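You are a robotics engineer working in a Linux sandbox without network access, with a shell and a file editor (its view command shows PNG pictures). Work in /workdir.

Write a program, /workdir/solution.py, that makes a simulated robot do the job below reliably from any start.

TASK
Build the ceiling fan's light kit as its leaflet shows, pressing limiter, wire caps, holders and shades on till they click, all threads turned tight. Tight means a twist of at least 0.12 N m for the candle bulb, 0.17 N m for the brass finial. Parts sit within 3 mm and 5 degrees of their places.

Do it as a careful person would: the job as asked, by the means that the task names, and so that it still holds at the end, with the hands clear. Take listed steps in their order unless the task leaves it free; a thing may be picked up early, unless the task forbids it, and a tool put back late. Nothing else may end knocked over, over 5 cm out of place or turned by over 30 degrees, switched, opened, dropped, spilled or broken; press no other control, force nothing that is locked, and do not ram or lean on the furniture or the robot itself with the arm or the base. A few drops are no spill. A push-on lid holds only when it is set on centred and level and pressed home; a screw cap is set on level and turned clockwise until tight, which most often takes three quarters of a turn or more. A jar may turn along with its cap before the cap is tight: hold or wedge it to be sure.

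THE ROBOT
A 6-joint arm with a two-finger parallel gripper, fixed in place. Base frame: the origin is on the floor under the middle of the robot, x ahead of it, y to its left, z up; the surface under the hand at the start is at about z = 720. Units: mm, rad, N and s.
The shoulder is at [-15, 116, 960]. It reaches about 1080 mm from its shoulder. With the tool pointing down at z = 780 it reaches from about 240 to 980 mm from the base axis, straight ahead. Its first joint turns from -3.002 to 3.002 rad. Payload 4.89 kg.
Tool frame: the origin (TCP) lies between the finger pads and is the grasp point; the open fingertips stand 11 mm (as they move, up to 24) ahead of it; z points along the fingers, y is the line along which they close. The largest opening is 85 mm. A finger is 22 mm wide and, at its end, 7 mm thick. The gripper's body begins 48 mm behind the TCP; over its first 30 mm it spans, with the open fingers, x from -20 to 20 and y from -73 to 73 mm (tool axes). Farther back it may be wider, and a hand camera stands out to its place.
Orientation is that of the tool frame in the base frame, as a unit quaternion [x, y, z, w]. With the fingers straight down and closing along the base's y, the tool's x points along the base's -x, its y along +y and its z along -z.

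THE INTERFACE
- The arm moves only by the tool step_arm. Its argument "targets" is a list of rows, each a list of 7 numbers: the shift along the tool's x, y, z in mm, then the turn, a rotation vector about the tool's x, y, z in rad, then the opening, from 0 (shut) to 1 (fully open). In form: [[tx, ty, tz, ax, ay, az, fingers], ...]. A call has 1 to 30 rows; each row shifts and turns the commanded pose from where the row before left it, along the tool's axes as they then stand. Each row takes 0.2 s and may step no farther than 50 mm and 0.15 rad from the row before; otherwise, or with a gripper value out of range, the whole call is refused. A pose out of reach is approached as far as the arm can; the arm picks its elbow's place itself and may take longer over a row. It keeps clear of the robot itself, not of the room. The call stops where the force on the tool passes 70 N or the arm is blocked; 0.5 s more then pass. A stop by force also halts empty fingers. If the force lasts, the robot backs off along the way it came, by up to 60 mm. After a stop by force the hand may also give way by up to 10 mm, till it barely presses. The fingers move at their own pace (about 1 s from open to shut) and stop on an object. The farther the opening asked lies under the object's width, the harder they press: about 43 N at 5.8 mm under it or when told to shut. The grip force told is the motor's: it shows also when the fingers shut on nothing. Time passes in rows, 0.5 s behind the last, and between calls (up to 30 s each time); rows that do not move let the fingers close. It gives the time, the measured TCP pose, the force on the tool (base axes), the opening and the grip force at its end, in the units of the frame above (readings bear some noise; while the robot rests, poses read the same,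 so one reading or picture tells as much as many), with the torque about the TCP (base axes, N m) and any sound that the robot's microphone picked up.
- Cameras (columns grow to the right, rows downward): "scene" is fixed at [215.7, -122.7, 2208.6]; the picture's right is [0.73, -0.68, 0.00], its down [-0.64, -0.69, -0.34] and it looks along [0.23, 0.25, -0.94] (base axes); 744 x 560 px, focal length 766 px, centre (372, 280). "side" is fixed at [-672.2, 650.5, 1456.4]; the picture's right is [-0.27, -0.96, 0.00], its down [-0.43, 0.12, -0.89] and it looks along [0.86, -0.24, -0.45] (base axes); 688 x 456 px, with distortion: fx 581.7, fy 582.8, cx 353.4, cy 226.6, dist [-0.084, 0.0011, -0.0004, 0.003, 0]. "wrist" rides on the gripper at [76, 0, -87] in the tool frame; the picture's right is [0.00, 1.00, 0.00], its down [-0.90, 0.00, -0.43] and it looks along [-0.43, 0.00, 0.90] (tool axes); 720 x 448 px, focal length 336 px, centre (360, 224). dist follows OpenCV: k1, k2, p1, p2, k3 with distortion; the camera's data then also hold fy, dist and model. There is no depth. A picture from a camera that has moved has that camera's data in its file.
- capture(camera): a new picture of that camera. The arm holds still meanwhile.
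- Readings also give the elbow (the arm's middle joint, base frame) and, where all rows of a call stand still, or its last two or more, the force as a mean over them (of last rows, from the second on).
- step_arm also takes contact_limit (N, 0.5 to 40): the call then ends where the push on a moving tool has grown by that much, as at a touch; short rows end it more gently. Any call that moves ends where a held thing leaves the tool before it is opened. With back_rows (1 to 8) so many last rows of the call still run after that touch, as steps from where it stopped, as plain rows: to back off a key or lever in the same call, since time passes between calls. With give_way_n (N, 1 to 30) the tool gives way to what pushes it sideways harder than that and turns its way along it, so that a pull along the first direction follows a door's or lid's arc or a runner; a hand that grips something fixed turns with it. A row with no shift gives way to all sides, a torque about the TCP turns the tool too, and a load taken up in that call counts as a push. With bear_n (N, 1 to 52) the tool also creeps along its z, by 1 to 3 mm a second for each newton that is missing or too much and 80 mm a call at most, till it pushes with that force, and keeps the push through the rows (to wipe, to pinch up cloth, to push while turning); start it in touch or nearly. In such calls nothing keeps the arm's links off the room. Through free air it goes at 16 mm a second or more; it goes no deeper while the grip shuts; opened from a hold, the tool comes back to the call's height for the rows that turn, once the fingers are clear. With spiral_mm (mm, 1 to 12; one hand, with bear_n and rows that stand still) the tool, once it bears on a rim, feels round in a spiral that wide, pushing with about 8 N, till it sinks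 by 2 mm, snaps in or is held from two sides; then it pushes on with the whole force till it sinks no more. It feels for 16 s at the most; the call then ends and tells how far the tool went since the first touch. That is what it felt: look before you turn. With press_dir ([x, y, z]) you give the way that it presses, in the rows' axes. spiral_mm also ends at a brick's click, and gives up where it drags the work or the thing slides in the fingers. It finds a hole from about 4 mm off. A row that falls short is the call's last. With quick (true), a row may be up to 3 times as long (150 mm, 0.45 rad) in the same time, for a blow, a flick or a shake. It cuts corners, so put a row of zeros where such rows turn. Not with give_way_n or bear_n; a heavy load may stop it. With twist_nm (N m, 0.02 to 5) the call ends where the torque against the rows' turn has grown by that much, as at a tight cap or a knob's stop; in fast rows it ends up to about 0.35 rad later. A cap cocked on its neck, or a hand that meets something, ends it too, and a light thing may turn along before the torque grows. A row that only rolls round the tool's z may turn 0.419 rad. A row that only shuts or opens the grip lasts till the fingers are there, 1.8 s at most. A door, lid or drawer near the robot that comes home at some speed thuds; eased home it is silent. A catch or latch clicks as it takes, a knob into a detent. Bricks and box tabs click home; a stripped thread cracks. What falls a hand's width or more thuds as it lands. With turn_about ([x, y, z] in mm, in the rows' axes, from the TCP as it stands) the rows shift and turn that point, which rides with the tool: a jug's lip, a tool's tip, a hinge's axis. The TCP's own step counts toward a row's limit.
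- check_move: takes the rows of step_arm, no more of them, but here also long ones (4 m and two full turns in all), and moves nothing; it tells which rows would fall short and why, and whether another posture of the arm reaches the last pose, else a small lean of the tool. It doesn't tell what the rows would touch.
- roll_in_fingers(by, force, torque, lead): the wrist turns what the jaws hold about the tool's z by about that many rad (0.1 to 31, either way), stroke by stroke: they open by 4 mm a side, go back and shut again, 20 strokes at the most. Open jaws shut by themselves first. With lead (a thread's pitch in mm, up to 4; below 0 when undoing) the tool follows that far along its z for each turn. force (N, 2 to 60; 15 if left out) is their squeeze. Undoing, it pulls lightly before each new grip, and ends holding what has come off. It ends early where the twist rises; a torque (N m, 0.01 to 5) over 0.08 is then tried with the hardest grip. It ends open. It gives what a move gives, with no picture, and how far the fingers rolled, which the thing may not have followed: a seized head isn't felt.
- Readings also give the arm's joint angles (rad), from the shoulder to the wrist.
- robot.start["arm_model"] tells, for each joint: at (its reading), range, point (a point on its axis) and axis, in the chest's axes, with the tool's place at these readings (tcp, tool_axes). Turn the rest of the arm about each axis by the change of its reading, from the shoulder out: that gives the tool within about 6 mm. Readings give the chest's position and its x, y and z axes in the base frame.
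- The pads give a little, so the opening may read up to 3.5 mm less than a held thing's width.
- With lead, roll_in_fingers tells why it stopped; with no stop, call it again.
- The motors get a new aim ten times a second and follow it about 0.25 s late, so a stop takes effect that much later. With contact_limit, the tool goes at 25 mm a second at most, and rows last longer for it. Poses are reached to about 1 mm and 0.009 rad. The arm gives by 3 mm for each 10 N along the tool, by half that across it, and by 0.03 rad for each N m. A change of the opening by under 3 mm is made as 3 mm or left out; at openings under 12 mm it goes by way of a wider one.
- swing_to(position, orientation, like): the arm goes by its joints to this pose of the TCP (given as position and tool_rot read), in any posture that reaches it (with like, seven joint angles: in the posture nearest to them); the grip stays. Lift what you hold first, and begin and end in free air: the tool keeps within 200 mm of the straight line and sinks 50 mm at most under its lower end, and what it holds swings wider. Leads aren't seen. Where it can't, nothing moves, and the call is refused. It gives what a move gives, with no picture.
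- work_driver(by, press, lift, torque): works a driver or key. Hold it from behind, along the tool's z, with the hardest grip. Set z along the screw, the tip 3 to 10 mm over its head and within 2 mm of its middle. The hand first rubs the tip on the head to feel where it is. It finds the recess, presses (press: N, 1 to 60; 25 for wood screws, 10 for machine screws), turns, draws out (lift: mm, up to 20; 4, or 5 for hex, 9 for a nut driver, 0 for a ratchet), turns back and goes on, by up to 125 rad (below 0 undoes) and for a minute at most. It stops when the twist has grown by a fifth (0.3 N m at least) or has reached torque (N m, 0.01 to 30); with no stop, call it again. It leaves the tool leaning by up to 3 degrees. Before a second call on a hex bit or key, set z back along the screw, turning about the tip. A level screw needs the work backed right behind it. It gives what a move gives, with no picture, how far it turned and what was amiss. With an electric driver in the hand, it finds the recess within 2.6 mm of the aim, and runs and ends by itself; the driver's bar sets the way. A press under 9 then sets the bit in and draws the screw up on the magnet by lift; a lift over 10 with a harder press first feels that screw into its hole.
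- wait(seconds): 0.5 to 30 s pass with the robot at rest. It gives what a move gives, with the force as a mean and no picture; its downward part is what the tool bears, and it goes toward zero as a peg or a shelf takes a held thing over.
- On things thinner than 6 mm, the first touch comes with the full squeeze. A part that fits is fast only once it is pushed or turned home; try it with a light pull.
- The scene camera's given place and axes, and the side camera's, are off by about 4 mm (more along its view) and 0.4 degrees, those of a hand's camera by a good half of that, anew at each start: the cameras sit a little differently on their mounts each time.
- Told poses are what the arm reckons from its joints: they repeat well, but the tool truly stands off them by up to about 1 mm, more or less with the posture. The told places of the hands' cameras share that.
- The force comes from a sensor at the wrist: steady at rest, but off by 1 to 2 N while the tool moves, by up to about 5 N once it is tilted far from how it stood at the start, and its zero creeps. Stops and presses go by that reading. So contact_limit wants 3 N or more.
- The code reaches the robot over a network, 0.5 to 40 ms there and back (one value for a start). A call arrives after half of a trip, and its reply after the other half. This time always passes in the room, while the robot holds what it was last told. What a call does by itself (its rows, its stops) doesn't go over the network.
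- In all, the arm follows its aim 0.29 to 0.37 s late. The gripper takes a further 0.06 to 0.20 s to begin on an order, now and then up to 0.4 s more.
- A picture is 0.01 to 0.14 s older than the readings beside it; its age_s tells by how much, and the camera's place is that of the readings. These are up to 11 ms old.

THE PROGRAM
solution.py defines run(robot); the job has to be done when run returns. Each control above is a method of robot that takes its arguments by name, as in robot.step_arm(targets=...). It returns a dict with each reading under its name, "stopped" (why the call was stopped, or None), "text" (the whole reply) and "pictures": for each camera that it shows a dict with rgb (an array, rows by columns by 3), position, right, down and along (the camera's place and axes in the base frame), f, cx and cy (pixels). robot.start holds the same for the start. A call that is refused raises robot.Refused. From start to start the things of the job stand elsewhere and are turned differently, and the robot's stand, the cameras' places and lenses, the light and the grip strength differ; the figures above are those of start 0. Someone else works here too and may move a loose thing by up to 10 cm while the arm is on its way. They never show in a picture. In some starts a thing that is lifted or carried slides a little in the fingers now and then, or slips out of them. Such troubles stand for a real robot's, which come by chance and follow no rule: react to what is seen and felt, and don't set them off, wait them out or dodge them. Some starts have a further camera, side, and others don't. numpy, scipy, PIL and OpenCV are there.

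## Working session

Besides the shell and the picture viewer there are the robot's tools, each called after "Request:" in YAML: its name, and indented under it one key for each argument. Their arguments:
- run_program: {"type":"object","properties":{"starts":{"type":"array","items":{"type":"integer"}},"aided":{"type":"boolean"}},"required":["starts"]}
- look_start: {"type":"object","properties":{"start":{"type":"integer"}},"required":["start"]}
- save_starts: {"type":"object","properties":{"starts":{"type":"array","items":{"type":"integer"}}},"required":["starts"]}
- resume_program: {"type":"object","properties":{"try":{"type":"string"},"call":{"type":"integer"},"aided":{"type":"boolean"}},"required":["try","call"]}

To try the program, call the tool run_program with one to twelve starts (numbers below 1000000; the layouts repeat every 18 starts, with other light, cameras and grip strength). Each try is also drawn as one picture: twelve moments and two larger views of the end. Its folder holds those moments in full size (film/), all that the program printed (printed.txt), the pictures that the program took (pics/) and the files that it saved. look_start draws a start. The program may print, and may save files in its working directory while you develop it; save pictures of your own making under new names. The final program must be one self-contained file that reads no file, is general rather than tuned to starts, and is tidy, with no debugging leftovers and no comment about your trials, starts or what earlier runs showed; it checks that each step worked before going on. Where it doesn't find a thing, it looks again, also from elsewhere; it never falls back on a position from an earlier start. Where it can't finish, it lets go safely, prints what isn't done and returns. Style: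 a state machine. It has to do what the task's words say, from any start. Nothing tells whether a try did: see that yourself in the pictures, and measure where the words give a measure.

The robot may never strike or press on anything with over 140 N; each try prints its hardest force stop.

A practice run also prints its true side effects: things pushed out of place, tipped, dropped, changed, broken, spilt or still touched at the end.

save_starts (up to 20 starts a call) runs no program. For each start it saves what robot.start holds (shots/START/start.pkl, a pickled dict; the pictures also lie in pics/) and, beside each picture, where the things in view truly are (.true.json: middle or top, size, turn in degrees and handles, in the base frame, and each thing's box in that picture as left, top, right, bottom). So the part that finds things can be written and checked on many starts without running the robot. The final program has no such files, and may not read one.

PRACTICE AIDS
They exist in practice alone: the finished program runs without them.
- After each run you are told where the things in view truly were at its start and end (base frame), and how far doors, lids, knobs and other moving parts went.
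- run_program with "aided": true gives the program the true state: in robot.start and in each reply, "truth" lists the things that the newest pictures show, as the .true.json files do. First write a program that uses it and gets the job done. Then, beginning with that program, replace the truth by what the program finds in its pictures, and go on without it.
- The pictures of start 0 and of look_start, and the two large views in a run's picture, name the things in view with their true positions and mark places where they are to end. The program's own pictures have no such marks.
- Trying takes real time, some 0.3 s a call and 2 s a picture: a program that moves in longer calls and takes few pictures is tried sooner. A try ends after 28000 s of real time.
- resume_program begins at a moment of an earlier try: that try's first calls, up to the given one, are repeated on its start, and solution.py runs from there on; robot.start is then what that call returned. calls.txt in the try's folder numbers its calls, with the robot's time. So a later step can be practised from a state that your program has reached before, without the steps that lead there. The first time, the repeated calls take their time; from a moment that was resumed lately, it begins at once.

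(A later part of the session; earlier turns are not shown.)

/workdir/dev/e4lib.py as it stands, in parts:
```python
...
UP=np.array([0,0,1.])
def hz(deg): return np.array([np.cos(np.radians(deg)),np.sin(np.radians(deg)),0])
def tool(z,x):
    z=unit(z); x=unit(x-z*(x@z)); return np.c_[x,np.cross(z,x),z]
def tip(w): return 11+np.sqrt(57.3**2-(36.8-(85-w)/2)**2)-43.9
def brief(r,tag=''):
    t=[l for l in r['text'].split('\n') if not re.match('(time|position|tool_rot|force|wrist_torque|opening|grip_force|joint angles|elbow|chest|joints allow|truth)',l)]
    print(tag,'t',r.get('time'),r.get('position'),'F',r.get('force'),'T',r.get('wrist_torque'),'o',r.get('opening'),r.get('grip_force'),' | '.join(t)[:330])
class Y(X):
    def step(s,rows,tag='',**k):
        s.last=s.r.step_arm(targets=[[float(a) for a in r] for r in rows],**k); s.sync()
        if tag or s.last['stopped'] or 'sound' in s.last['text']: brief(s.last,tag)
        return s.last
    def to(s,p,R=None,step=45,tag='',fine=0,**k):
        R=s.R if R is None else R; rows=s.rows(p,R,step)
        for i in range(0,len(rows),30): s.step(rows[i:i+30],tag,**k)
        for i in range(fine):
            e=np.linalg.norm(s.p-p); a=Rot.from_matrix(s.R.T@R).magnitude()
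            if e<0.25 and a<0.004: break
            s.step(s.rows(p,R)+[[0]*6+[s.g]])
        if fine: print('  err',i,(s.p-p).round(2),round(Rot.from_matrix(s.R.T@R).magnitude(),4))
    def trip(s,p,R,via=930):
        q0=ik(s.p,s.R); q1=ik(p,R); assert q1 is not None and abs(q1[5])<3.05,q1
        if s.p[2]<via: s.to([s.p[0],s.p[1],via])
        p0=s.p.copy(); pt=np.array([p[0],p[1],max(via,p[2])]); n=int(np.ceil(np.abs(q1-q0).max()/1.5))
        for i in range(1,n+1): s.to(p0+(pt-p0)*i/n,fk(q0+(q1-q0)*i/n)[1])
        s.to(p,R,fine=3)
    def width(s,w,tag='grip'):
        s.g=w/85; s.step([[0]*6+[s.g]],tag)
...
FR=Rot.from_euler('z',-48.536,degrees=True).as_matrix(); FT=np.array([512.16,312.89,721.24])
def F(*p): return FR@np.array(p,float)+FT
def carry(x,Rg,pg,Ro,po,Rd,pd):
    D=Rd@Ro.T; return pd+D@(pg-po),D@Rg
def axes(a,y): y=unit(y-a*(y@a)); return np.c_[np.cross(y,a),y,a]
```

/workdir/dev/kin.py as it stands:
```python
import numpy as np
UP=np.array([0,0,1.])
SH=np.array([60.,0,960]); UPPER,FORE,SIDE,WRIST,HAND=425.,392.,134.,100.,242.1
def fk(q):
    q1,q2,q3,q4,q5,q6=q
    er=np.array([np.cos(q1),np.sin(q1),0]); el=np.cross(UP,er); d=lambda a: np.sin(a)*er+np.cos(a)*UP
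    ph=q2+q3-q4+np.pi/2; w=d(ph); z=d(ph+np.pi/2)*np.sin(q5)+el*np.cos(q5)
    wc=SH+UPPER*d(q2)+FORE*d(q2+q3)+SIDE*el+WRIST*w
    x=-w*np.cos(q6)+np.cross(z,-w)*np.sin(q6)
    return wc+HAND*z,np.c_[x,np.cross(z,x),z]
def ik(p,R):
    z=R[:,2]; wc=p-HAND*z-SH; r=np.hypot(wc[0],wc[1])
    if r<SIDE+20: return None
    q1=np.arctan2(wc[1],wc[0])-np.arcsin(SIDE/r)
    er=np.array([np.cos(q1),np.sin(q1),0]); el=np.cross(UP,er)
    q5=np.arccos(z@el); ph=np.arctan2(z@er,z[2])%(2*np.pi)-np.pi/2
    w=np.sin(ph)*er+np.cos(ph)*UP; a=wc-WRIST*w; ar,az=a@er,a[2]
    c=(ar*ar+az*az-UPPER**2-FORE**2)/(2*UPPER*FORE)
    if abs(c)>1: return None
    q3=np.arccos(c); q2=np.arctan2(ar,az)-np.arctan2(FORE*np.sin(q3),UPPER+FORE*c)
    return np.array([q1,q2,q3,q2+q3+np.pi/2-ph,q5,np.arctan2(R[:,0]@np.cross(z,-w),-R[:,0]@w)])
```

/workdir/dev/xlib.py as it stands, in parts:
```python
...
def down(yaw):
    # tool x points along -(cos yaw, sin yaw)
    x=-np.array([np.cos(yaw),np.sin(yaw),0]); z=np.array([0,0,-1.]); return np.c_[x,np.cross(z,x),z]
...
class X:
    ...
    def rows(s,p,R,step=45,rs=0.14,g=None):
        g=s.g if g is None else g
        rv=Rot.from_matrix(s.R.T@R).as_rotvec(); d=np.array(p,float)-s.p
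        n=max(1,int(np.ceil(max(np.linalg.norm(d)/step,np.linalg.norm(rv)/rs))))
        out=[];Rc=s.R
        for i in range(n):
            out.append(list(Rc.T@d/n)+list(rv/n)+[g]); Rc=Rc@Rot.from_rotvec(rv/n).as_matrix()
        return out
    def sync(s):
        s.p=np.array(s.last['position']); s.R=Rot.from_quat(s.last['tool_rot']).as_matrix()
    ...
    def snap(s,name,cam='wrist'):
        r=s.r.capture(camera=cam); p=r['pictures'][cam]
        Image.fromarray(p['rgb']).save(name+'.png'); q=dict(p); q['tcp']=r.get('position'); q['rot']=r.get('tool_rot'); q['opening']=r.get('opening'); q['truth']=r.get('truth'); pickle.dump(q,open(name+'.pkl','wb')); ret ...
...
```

View /workdir/v/a.png

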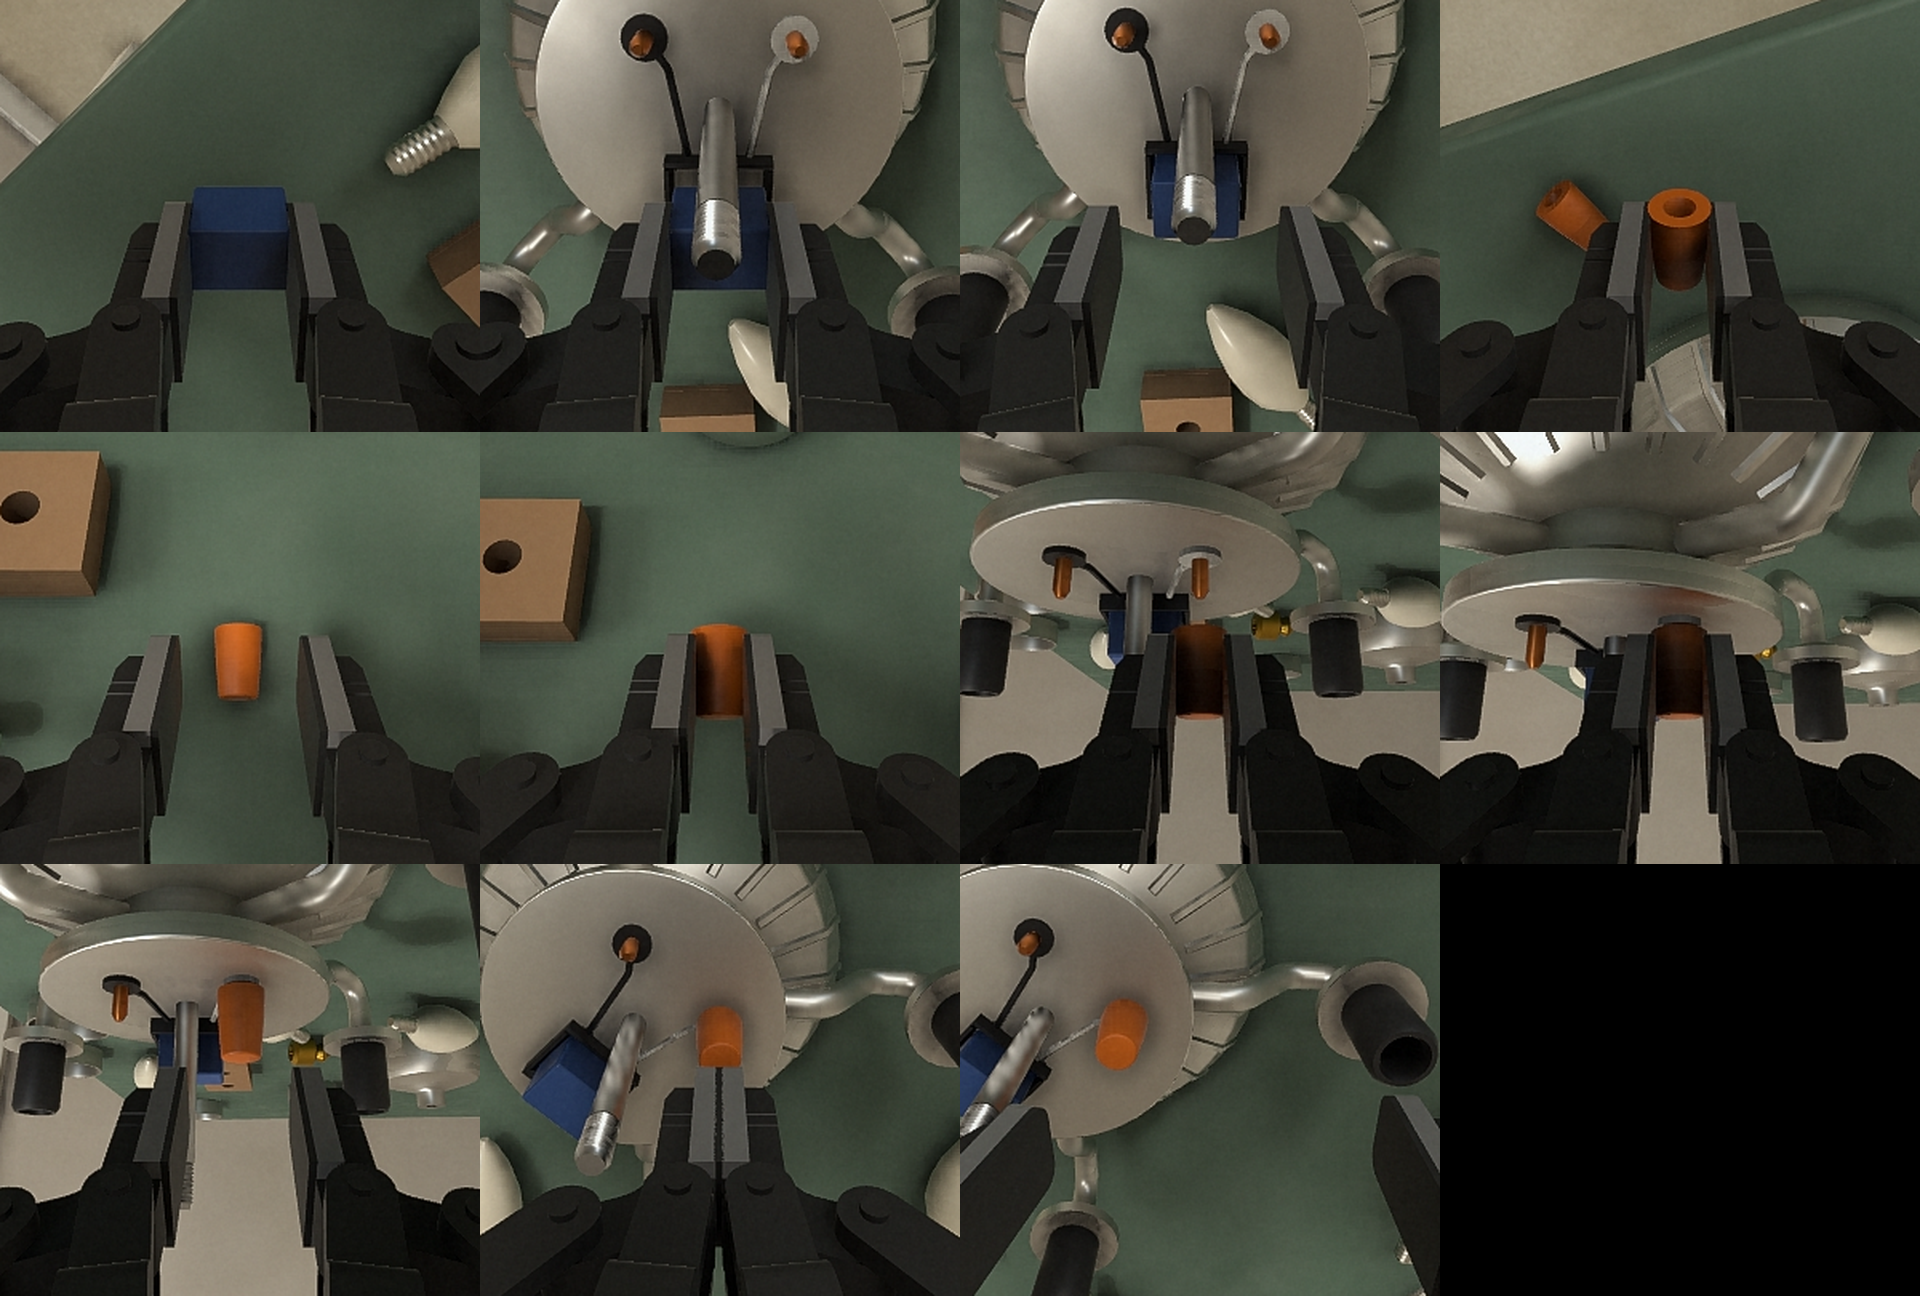

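```bash
cd /workdir
cat > dev/e5.py <<'EOF'
def run(robot):
    x=Y(robot); x.to([520,300,980],down(0.3)); 
    def rd(tag):
        r=x.last; print(tag,r['time'],(np.array(r['position'])-P).round(1),(Rot.from_matrix(Rot.from_quat(r['tool_rot']).as_matrix()@R.T).as_rotvec()*1000).round(0))
    P=x.p.copy(); R=x.R.copy()
    for i in range(4): x.step([[0]*6+[1]]); rd('zero')
    x.last=robot.wait(seconds=2); rd('wait')
    for d in (0.1,0.5,3,20):
        for i in range(5): x.step([[d,0,0,0,0,0,1],[-d,0,0,0,0,0,1]]); rd('x%g'%d)
    for i in range(10): x.step([[0,0,1,0,0,0,1]]); P=P+R[:,2]; rd('z1')
    for i in range(4): x.step([[0,0,1,0,0,0,1]]*4,contact_limit=4); P=P+4*R[:,2]; rd('z4')
    for i in range(8): x.step([[0,0.2,0,0,0,0,1]]); P=P+.2*R[:,1]; rd('y.2')
    for g in (0.5,0.2,1): x.step([[0]*6+[g]]); rd('grip')
EOF
cat dev/xlib.py dev/kin.py dev/e4lib.py dev/e5.py > solution.py
```

```text
(no output)
```

Request:
run_program:
  starts: [0]

```text
start 0: the program ran to its end; ended at 52 s after 51 calls; force stops 0; side effects: none; picture: runs/007_start0/film.png
truly, at the start (base frame, mm): fan light fitter middle [511.0, 313.0, 791.0], turned -49.0 degrees; hub cover middle [853.0, 213.0, 747.0], turned 170.0 degrees; shade holder middle [558.0, 105.0, 730.0], turned -49.0 degrees; candle bulb middle [645.0, 464.0, 738.0], turned 163.0 degrees; glass shade middle [304.0, 694.0, 768.0], turned -138.0 degrees; shade holder middle [609.0, -7.0, 730.0], turned -41.0 degrees; candle bulb middle [649.0, 213.0, 738.0], turned 171.0 degrees; glass shade middle [414.0, 591.0, 768.0], turned 175.0 degrees; shade holder middle [858.0, -130.0, 730.0], turned -92.0 degrees; candle bulb middle [759.0, 275.0, 738.0], turned 9.0 degrees; glass shade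 middle [330.0, 449.0, 768.0], turned -42.0 degrees; shade holder middle [888.0, 43.0, 730.0], turned 15.0 degrees; candle bulb middle [684.0, 15.0, 738.0], turned 127.0 degrees; glass shade middle [216.0, 565.0, 768.0], turned 152.0 degrees; wire cap middle [409.0, 211.0, 727.0], turned 26.0 degrees; wire cap middle [441.0, 189.0, 727.0], turned 64.0 degrees
truly, at the end (base frame, mm): fan light fitter middle [511.0, 313.0, 791.0], turned -49.0 degrees; hub cover middle [853.0, 213.0, 747.0], turned 170.0 degrees; shade holder middle [558.0, 105.0, 730.0], turned -49.0 degrees; candle bulb middle [645.0, 464.0, 738.0], turned 163.0 degrees; glass shade middle [304.0, 694.0, 768.0], turned -138.0 degrees; shade holder middle [609.0, -7.0, 730.0], turned -41.0 degrees; candle bulb middle [649.0, 213.0, 738.0], turned 171.0 degrees; glass shade middle [414.0, 591.0, 768.0], turned 175.0 degrees; shade holder middle [858.0, -130.0, 730.0], turned -92.0 degrees; candle bulb middle [759.0, 275.0, 738.0], turned 9.0 degrees; glass shade middle [330.0, 449.0, 768.0], turned -42.0 degrees; shade holder middle [888.0, 43.0, 730.0], turned 15.0 degrees; candle bulb middle [684.0, 15.0, 738.0], turned 127.0 degrees; glass shade middle [216.0, 565.0, 768.0], turned 152.0 degrees; wire cap middle [409.0, 211.0, 727.0], turned 26.0 degrees; wire cap middle [441.0, 189.0, 727.0], turned 64.0 degrees
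zero 2.5 [-0.1  0.1 -0.1] [ 0. -2. -2.]
zero 3.3 [-0.1  0.1  0. ] [ 0. -2. -2.]
zero 4.1 [-0.1  0.1 -0.1] [ 0. -2. -2.]
zero 4.9 [-0.1  0.1 -0.1] [ 0. -2. -2.]
wait 7.4 [-0.1  0.1  0. ] [ 0. -2. -2.]
x0.1 8.4 [-0.1  0.1  0. ] [ 0. -2. -2.]
x0.1 9.4 [-0.1  0.1  0. ] [ 0. -2. -2.]
x0.1 10.4 [-0.1  0.1  0. ] [ 0. -2. -2.]
x0.1 11.4 [-0.1  0.1  0. ] [ 0. -2. -2.]
x0.1 12.4 [-0.1  0.1  0. ] [ 0. -2. -2.]
x0.5 13.4 [-0.1  0.1  0. ] [ 0. -2. -2.]
x0.5 14.4 [-0.1  0.1 -0.1] [ 0. -2. -2.]
x0.5 15.4 [-0.1  0.1 -0.1] [ 0. -2. -2.]
x0.5 16.4 [-0.1  0.1 -0.1] [ 0. -2. -2.]
x0.5 17.4 [-0.1  0.1 -0.1] [ 0. -2. -2.]
x3 18.4 [0. 0. 0.] [ 0. -2. -2.]
x3 19.4 [0.3 0.1 0. ] [ 0. -2. -2.]
x3 20.4 [0.4 0.3 0.1] [ 0. -2. -2.]
x3 21.5 [0.3 0.2 0. ] [ 0. -2. -2.]
x3 22.5 [0.3 0.4 0.1] [ 0. -2. -2.]
x20 23.5 [0.6 0.3 0. ] [ 0. -2. -2.]
x20 24.5 [0.3 0.4 0.1] [ 0. -2. -2.]
x20 25.5 [0.3 0.3 0.1] [ 0. -2. -2.]
x20 26.5 [ 0.6  0.3 -0.9] [ 0. -2. -2.]
x20 27.5 [ 0.4  0.5 -0.5] [ 0. -2. -2.]
z1 28.3 [ 0.5  0.3 -0.3] [ 0. -2. -2.]
z1 29.1 [ 0.3  0.3 -0.3] [ 0. -2. -2.]
z1 29.9 [ 0.4  0.3 -0.4] [ 0. -2. -2.]
z1 30.7 [0.3 0.2 0.5] [ 0. -2. -2.]
z1 31.5 [ 0.6  0.3 -0.3] [ 0. -2. -2.]
z1 32.4 [ 0.6  0.6 -0.5] [ 0. -2. -2.]
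z1 33.1 [ 0.7  0.4 -0.5] [ 0. -2. -2.]
z1 34.0 [ 0.5  0.6 -0.4] [ 0. -2. -2.]
z1 34.8 [ 0.6  0.4 -0.5] [ 0. -2. -2.]
z1 35.6 [ 0.5  0.5 -0.5] [ 0. -2. -2.]
z4 37.0 [0.4 0.4 0.1] [ 0. -2. -2.]
z4 38.4 [ 0.6  0.3 -0.4] [ 0. -2. -2.]
z4 39.8 [0.8 0.1 0.1] [ 0. -2. -2.]
z4 41.2 [0.8 0.3 0.1] [ 0. -2. -2.]
y.2 42.0 [0.8 0.1 0.1] [ 0. -2. -2.]
y.2 42.8 [ 0.9 -0.1  0.2] [ 0. -2. -2.]
y.2 43.6 [0.  0.3 0.2] [ 0. -2. -2.]
y.2 44.4 [0.1 0.1 0.3] [ 0. -2. -2.]
y.2 45.2 [ 0.2 -0.   0.3] [ 0. -2. -2.]
y.2 46.0 [ 0.8  0.6 -0. ] [ 0. -2. -2.]
y.2 46.9 [0.9 0.4 0.1] [ 0. -2. -2.]
y.2 47.7 [0.9 0.2 0.1] [ 0. -2. -2.]
grip 49.1 [0.4 0.7 0.2] [ 0. -2. -2.]
grip 50.3 [0.4 0.7 0.2] [ 0. -2. -2.]
grip 52.1 [0.4 0.7 0.2] [ 0. -2. -2.]
```

```bash
cd /workdir; cat > dev/e5.py <<'EOF'
def run(robot):
    x=Y(robot); x.to([520,300,980],down(0.3)); 
    P=x.p.copy(); R=x.R.copy(); out=[]
    def do(tag,rows):
        nonlocal P,R
        x.step([r+[1] for r in rows]); 
        for r in rows: P=P+R@r[:3]; R=R@Rot.from_rotvec(r[3:6]).as_matrix()
        r=x.last; out.append('%s %s %s'%(tag,(np.array(r['position'])-P).round(1),(Rot.from_matrix(R.T@Rot.from_quat(r['tool_rot']).as_matrix()).as_rotvec()*1000).round(0)))
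    for ax in (3,4,5):
        for a in (0.002,0.002,0.002,0.005,0.005,-0.005,-0.005,0.02,-0.02,0.14,0,-0.14,0,0.004):
            r=[0]*6; r[ax]=a; do('%d %g'%(ax,a),[r])
    do('big',[[30,0,0,0.1,0,0.1]]*4); do('0',[[0]*6]); do('0',[[0]*6]*3); do('z',[[0,0,10,0,0,0]]);do('z',[[0,0,10,0,0,0]]); do('big',[[-30,0,0,-0.1,0,-0.1]]*4); do('0',[[0]*6]); do('z',[[0,0,-10,0,0,0]])
    for i in range(0,len(out),2): print('%-50s'%out[i],out[i+1])
EOF
cat dev/xlib.py dev/kin.py dev/e4lib.py dev/e5.py > solution.py
```

```text
(no output)
```

Request:
run_program:
  starts: [0]

```text
start 0: the program ran to its end; ended at 44 s after 51 calls; force stops 0; side effects: none; picture: runs/008_start0/film.png
truly, at the start (base frame, mm): fan light fitter middle [511.0, 313.0, 791.0], turned -49.0 degrees; hub cover middle [853.0, 213.0, 747.0], turned 170.0 degrees; shade holder middle [558.0, 105.0, 730.0], turned -49.0 degrees; candle bulb middle [645.0, 464.0, 738.0], turned 163.0 degrees; glass shade middle [304.0, 694.0, 768.0], turned -138.0 degrees; shade holder middle [609.0, -7.0, 730.0], turned -41.0 degrees; candle bulb middle [649.0, 213.0, 738.0], turned 171.0 degrees; glass shade middle [414.0, 591.0, 768.0], turned 175.0 degrees; shade holder middle [858.0, -130.0, 730.0], turned -92.0 degrees; candle bulb middle [759.0, 275.0, 738.0], turned 9.0 degrees; glass shade middle [330.0, 449.0, 768.0], turned -42.0 degrees; shade holder middle [888.0, 43.0, 730.0], turned 15.0 degrees; candle bulb middle [684.0, 15.0, 738.0], turned 127.0 degrees; glass shade middle [216.0, 565.0, 768.0], turned 152.0 degrees; wire cap middle [409.0, 211.0, 727.0], turned 26.0 degrees; wire cap middle [441.0, 189.0, 727.0], turned 64.0 degrees
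truly, at the end (base frame, mm): fan light fitter middle [511.0, 313.0, 791.0], turned -49.0 degrees; hub cover middle [853.0, 213.0, 747.0], turned 170.0 degrees; shade holder middle [558.0, 105.0, 730.0], turned -49.0 degrees; candle bulb middle [645.0, 464.0, 738.0], turned 163.0 degrees; glass shade middle [304.0, 694.0, 768.0], turned -138.0 degrees; shade holder middle [609.0, -7.0, 730.0], turned -41.0 degrees; candle bulb middle [649.0, 213.0, 738.0], turned 171.0 degrees; glass shade middle [414.0, 591.0, 768.0], turned 175.0 degrees; shade holder middle [858.0, -130.0, 730.0], turned -92.0 degrees; candle bulb middle [759.0, 275.0, 738.0], turned 9.0 degrees; glass shade middle [330.0, 449.0, 768.0], turned -42.0 degrees; shade holder middle [888.0, 43.0, 730.0], turned 15.0 degrees; candle bulb middle [684.0, 15.0, 738.0], turned 127.0 degrees; glass shade middle [216.0, 565.0, 768.0], turned 152.0 degrees; wire cap middle [409.0, 211.0, 727.0], turned 26.0 degrees; wire cap middle [441.0, 189.0, 727.0], turned 64.0 degrees
3 0.002 [-0.2  0.7 -0.2] [ 2. -1.  0.]             3 0.002 [-0.2  0.7 -0.2] [ 0. -1.  0.]
3 0.002 [-0.2  0.7 -0.2] [-2. -1.  0.]             3 0.005 [-0.3  0.7 -0.2] [ 2. -6.  0.]
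3 0.005 [-0.3  1.  -0.1] [ 7. -3.  0.]             3 -0.005 [-0.3  0.7 -0.1] [ 2. -6.  0.]
3 -0.005 [-0.3  0.8 -0.1] [ 5. -4.  0.]            3 0.02 [-0.3  1.   0. ] [ 1. -2. -2.]
3 -0.02 [-0.2  0.6  0. ] [ 2. -1.  0.]             3 0.14 [ 0.1  0.9 -0.1] [ 6. -3. -0.]
3 0 [ 0.1  0.8 -0.1] [ 4. -1.  1.]                 3 -0.14 [-0.6  0.5  0.9] [ 2. -1.  0.]
3 0 [-0.6  0.6  0.9] [ 2. -1.  0.]                 3 0.004 [-0.6  0.6  0.8] [-2. -1.  0.]
4 0.002 [-0.6  0.6  0.8] [-2. -3.  0.]             4 0.002 [-0.6  0.6  0.8] [-2. -5.  0.]
4 0.002 [-0.6  0.6  0.9] [-2. -7.  0.]             4 0.005 [-0.3  0.8 -0.2] [ 3. -5.  0.]
4 0.005 [-0.4  0.7 -0.1] [  3. -10.   0.]          4 -0.005 [-0.4  0.7 -0.1] [ 3. -5.  0.]
4 -0.005 [-0.4  0.7 -0.1] [3. 0. 0.]               4 0.02 [-0.2  0.3  0.5] [-1. -6. -0.]
4 -0.02 [-0.1  0.3  0.7] [ 4. -2.  0.]             4 0.14 [-0.3 -0.2  0.4] [ 3. -6. -3.]
4 0 [-0.2  0.3  0.1] [ 3. -6. -3.]                 4 -0.14 [0.3 0.9 0.1] [ 6. -2.  0.]
4 0 [ 0.2  0.9 -0.1] [ 6. -2.  0.]                 4 0.004 [ 0.2  0.9 -0.1] [ 6. -6.  0.]
5 0.002 [ 0.2  0.9 -0.1] [ 6. -6. -2.]             5 0.002 [ 0.1  0.9 -0.1] [ 6. -6. -4.]
5 0.002 [ 0.2  0.9 -0.1] [ 5. -6.  2.]             5 0.005 [ 0.2  0.9 -0.1] [ 5. -6. -3.]
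5 0.005 [ 0.2  0.9 -0.1] [ 5. -6.  0.]             5 -0.005 [ 0.2  0.9 -0.1] [ 5. -6.  5.]
5 -0.005 [ 0.2  0.9 -0.1] [ 5. -4.  2.]            5 0.02 [0.2 0.9 0. ] [ 5. -6.  0.]
5 -0.02 [0.2 0.9 0. ] [ 5. -6.  2.]                5 0.14 [0.3 0.8 0. ] [ 2. -4. -1.]
5 0 [0.3 0.8 0. ] [ 2. -4. -3.]                    5 -0.14 [0.3 0.9 0. ] [ 5. -6.  2.]
5 0 [0.3 0.8 0. ] [ 5. -6.  2.]                    5 0.004 [0.3 0.8 0. ] [ 5. -6. -2.]
big [ 0.1 -0.  -0.2] [-1. -8.  4.]                 0 [ 0.2  0.1 -0.3] [ 4. -6.  4.]
0 [ 0.2  0.1 -0.3] [ 4. -6.  4.]                   z [-0.2  0.8  0.1] [ 4. -6.  4.]
z [-0.3  0.4 -0. ] [ 4. -6.  4.]                   big [ 0.3 -0.2  0.2] [ 1. -2. -2.]
0 [-0.   0.   0.2] [ 3. -4. -0.]                   z [0.5 0.5 0.4] [ 3. -4. -0.]
```

```bash
cd /workdir; tail -5 runs/006_start0/calls.txt
python3 - <<'EOF'
s=open('dev/e4lib.py').read()
a=s.index("    def step("); b=s.index("    def trip(")
s=s[:a]+'''    def step(s,rows,tag='',**k):
        s.last=s.r.step_arm(targets=[[float(a) for a in r] for r in rows],**k)
        for r in rows: s.p=s.p+s.R@r[:3]; s.R=s.R@Rot.from_rotvec(r[3:6]).as_matrix()
        s.mp=np.array(s.last['position']); s.mR=Rot.from_quat(s.last['tool_rot']).as_matrix()
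        e=s.mp-s.p; rv=Rot.from_matrix(s.R.T@s.mR).as_rotvec()
        if s.last['stopped'] or 'bear_n' in k or np.linalg.norm(e)>1.6: s.p=s.mp.copy()
        else: s.p=s.p+0.25*e
        s.R=s.mR if np.linalg.norm(rv)>0.016 else s.R@Rot.from_rotvec(rv*0.1).as_matrix()
        if tag or s.last['stopped'] or 'heard' in s.last['text']: brief(s.last,tag)
        return s.last
    def to(s,p,R=None,step=45,tag='',fine=0,**k):
        R=s.R if R is None else R; rows=s.rows(p,R,step)
        for i in range(0,len(rows),30): s.step(rows[i:i+30],tag,**k)
        if fine:
            if np.linalg.norm(s.p-p)>0.3: s.step(s.rows(p,R))
            print('  err',(s.mp-p).round(2),round(Rot.from_matrix(s.mR.T@R).magnitude(),4))
'''+s[b:]
s=s.replace("' | '.join(t)[:330]","' | '.join(t).replace('the commanded pose now lies on the row\\'s line, as far along as the tool got','')[:400]")
open('dev/e4lib.py','w').write(s)
EOF
cat > dev/e6.py <<'EOF'
def run(robot):
    x=Y(robot); x.g=0; x.to(x.p+UP*70); x.sync()
    # cover
    po=np.array([853.66,212.45,720.7]); R=down(0.3); pg=po+UP*(44.5+tip(24))
    x.g=50/85; x.trip(pg+UP*25,R); x.to(pg,R,fine=1); x.width(0); x.to(pg+UP*60,tag='lift'); x.snap('covheld')
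    pd=F(0,0,73)+pg-po
    x.trip(pd+UP*40,R,via=960); x.snap('covover'); x.to(pd-UP*3,step=3,contact_limit=4,tag='down'); print('gap',x.mp-pd)
    x.width(45); x.to(x.p+UP*60); x.snap('covdone')
    # finial
    yaw=28.7; h=hz(yaw); po=np.array([736.01,153.77,732.6]); pg=po+h*11; pg[2]=724+tip(24); R=down(np.radians(yaw))
    x.g=40/85; x.trip(pg+UP*30,R); x.to(pg,R,fine=1); x.width(0); x.to(pg+UP*40,tag='lift'); x.snap('finheld0')
    yaw=-135; h=hz(yaw); pg=np.array([780,-50,pg[2]-0.2]); R=down(np.radians(yaw)); po=pg-h*11; po[2]=732.5
    x.trip(pg+UP*15,R); x.to(pg,R,step=4,fine=1); x.width(40); x.to(pg+UP*40); x.snap('finput')
    Ro=axes(h,np.cross(UP,h)); th=np.radians(55); z=-h*np.sin(th)-UP*np.cos(th); Rg=tool(z,UP)
    corner=po+h*16; corner[2]=723; pg=corner+Rg[:,0]*11-z*tip(24)
    x.trip(pg-z*15+UP*20,Rg,via=800); x.to(pg,Rg,fine=1,tag='at'); x.width(0); x.to(pg+UP*40,tag='lift'); x.snap('finheld')
    for yy in (90,-90):
        p,R=carry(x,Rg,pg,Ro,po,axes(UP,FR@hz(yy)),F(0,0,127))
        if (FR.T@R[:,2])[0]>0: break
    x.trip(p+UP*22,R,via=950); x.snap('finover'); x.to(p,step=1.5,contact_limit=3,tag='down'); print('gap',x.mp-p); x.snap('finon')
    x.width(40); x.to(x.p-R[:,2]*30+UP*10); x.snap('finfree'); x.snap('finfree_s','side')
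EOF
cat dev/xlib.py dev/kin.py dev/e4lib.py dev/e6.py > solution.py
```

```text
93 112.0 s step_arm
94 113.6 s step_arm
95 114.4 s step_arm
96 116.4 s step_arm
97 116.4 s capture
```

Request:
resume_program:
  try: "006_start0"
  call: 95

```text
start 0: the program ran to its end; ended at 173 s after 48 calls; force stops 0; side effects: none; picture: runs/009_start0/film.png
truly, at the start (base frame, mm): fan light fitter middle [511.0, 313.0, 791.0], turned -49.0 degrees; hub cover middle [853.0, 213.0, 747.0], turned 170.0 degrees; shade holder middle [558.0, 105.0, 730.0], turned -49.0 degrees; candle bulb middle [645.0, 464.0, 738.0], turned 163.0 degrees; glass shade middle [304.0, 694.0, 768.0], turned -138.0 degrees; shade holder middle [609.0, -7.0, 730.0], turned -41.0 degrees; candle bulb middle [649.0, 213.0, 738.0], turned 171.0 degrees; glass shade middle [414.0, 591.0, 768.0], turned 175.0 degrees; shade holder middle [858.0, -130.0, 730.0], turned -92.0 degrees; candle bulb middle [759.0, 275.0, 738.0], turned 9.0 degrees; glass shade middle [330.0, 449.0, 768.0], turned -42.0 degrees; shade holder middle [888.0, 43.0, 730.0], turned 15.0 degrees; candle bulb middle [684.0, 15.0, 738.0], turned 127.0 degrees; glass shade middle [216.0, 565.0, 768.0], turned 152.0 degrees; wire cap middle [409.0, 211.0, 727.0], turned 26.0 degrees; wire cap middle [441.0, 189.0, 727.0], turned 64.0 degrees
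truly, at the end (base frame, mm): fan light fitter middle [511.0, 313.0, 791.0], turned -48.0 degrees; hub cover middle [512.0, 313.0, 821.0], turned 170.0 degrees; shade holder middle [558.0, 105.0, 730.0], turned -49.0 degrees; candle bulb middle [645.0, 464.0, 738.0], turned 163.0 degrees; glass shade middle [304.0, 694.0, 768.0], turned -138.0 degrees; shade holder middle [609.0, -7.0, 730.0], turned -41.0 degrees; candle bulb middle [649.0, 213.0, 738.0], turned 171.0 degrees; glass shade middle [414.0, 591.0, 768.0], turned 175.0 degrees; shade holder middle [858.0, -130.0, 730.0], turned -92.0 degrees; candle bulb middle [759.0, 275.0, 738.0], turned 9.0 degrees; glass shade middle [330.0, 449.0, 768.0], turned -42.0 degrees; shade holder middle [888.0, 43.0, 730.0], turned 15.0 degrees; candle bulb middle [684.0, 15.0, 738.0], turned 127.0 degrees; glass shade middle [216.0, 565.0, 768.0], turned 152.0 degrees; wire cap middle [441.0, 189.0, 727.0], turned 64.0 degrees; brass finial middle [511.0, 313.0, 873.0], turned 119.0 degrees
  err [-0.36  0.85  0.25] 0.008
  err [-0.56  0.65  0.05] 0.008
grip t 121.4 [852.9, 213.2, 789.1] F [-0.1, -0.3, 0.9] T [0.01, 0.0, 0.0] o 24.1 43.1 mean force: [-0.05, -0.17, 0.74]
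lift t 122.4 [853.2, 212.6, 849.3] F [0.3, -0.1, -0.7] T [0.02, 0.05, -0.01] o 24.1 42.6 
  err [ 0.64 -0.19  0.41] 0.0069
down t 131.0 [512.6, 312.6, 862.9] F [-0.4, -0.2, 0.5] T [0.02, -0.03, 0.0] o 24.1 42.8 stopped in row 15: the force on the tool changed by as much as was asked; 
gap [ 0.44       -0.29        0.10738812]
grip t 132.2 [512.7, 312.6, 862.9] F [-0.1, -0.2, 0.5] T [0.04, -0.02, 0.0] o 44.8 0.1 mean force: [-0.19, -0.2, 0.5]
  err [ 0.24  0.05 -0.15] 0.0054
  err [-0.26 -0.05  0.05] 0.0054
grip t 140.7 [745.4, 159.0, 748.0] F [-0.3, 0.4, 0.4] T [-0.07, -0.04, 0.0] o 24.9 42.5 mean force: [-0.28, 0.45, 0.33]
lift t 141.5 [746.0, 158.8, 788.4] F [-0.7, 0.4, -0.1] T [-0.05, -0.1, -0.03] o 24.9 43.0 
  err [-0.1   0.2  -0.65] 0.0054
  err [-0.2   0.3   0.25] 0.0051
grip t 152.8 [779.8, -49.7, 748.1] F [-0.1, 0.2, 0.0] T [-0.04, -0.02, 0.01] o 39.5 0.0 mean force: [0.06, 0.04, 0.16]
  err [-0.01 -0.21 -0.21] 0.0088
at t 158.2 [766.8, -62.8, 745.7] F [1.1, 0.2, 0.4] T [-0.02, 0.1, 0.09] o 39.5 0.1 
  err [-0.19  0.21 -0.11] 0.0034
grip t 159.6 [766.8, -62.9, 745.7] F [1.3, 0.0, 0.3] T [0.02, 0.1, 0.11] o 24.4 42.8 mean force: [0.92, -0.07, 0.3]
lift t 160.4 [766.7, -62.8, 785.7] F [1.2, 0.3, -0.3] T [0.01, 0.1, 0.07] o 24.4 42.8 
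  err [ 0.15  0.14 -0.03] 0.0015
down t 170.2 [503.7, 322.6, 886.7] F [0.3, -0.5, -0.1] T [-0.04, 0.03, 0.02] o 24.4 43.0 stopped in row 11: the force on the tool changed by as much as was asked; 
gap [ 0.35101189 -0.26165512  9.06659461]
grip t 171.7 [503.7, 322.6, 886.7] F [0.0, -0.7, 0.0] T [0.05, -0.02, 0.03] o 40.3 0.1 mean force: [0.13, -0.57, -0.24]
```

```bash
cd /workdir; ls dev runs; wc -l dev/*.py
```

```text
dev:
cal0.pkl
cal0b.pkl
cal0c.pkl
e1.py
e2.py
e3.py
e4.py
e4lib.py
e5.py
e6.py
geo_fit.py
geo_fit2.py
geo_fit3.py
geo_parts.py
geo_parts2.py
geo_parts3.py
grid.py
kin.py
mont.py
vis.py
xlib.py

runs:
002_start13
003_start0
004_start0
005_start1
006_start0
007_start0
008_start0
009_start0
   22 dev/e1.py
   30 dev/e2.py
   15 dev/e3.py
   32 dev/e4.py
   40 dev/e4lib.py
   13 dev/e5.py
   21 dev/e6.py
   80 dev/geo_fit.py
   33 dev/geo_fit2.py
   34 dev/geo_fit3.py
   70 dev/geo_parts.py
   48 dev/geo_parts2.py
   42 dev/geo_parts3.py
   12 dev/grid.py
   21 dev/kin.py
   14 dev/mont.py
   53 dev/vis.py
   46 dev/xlib.py
  626 total
```

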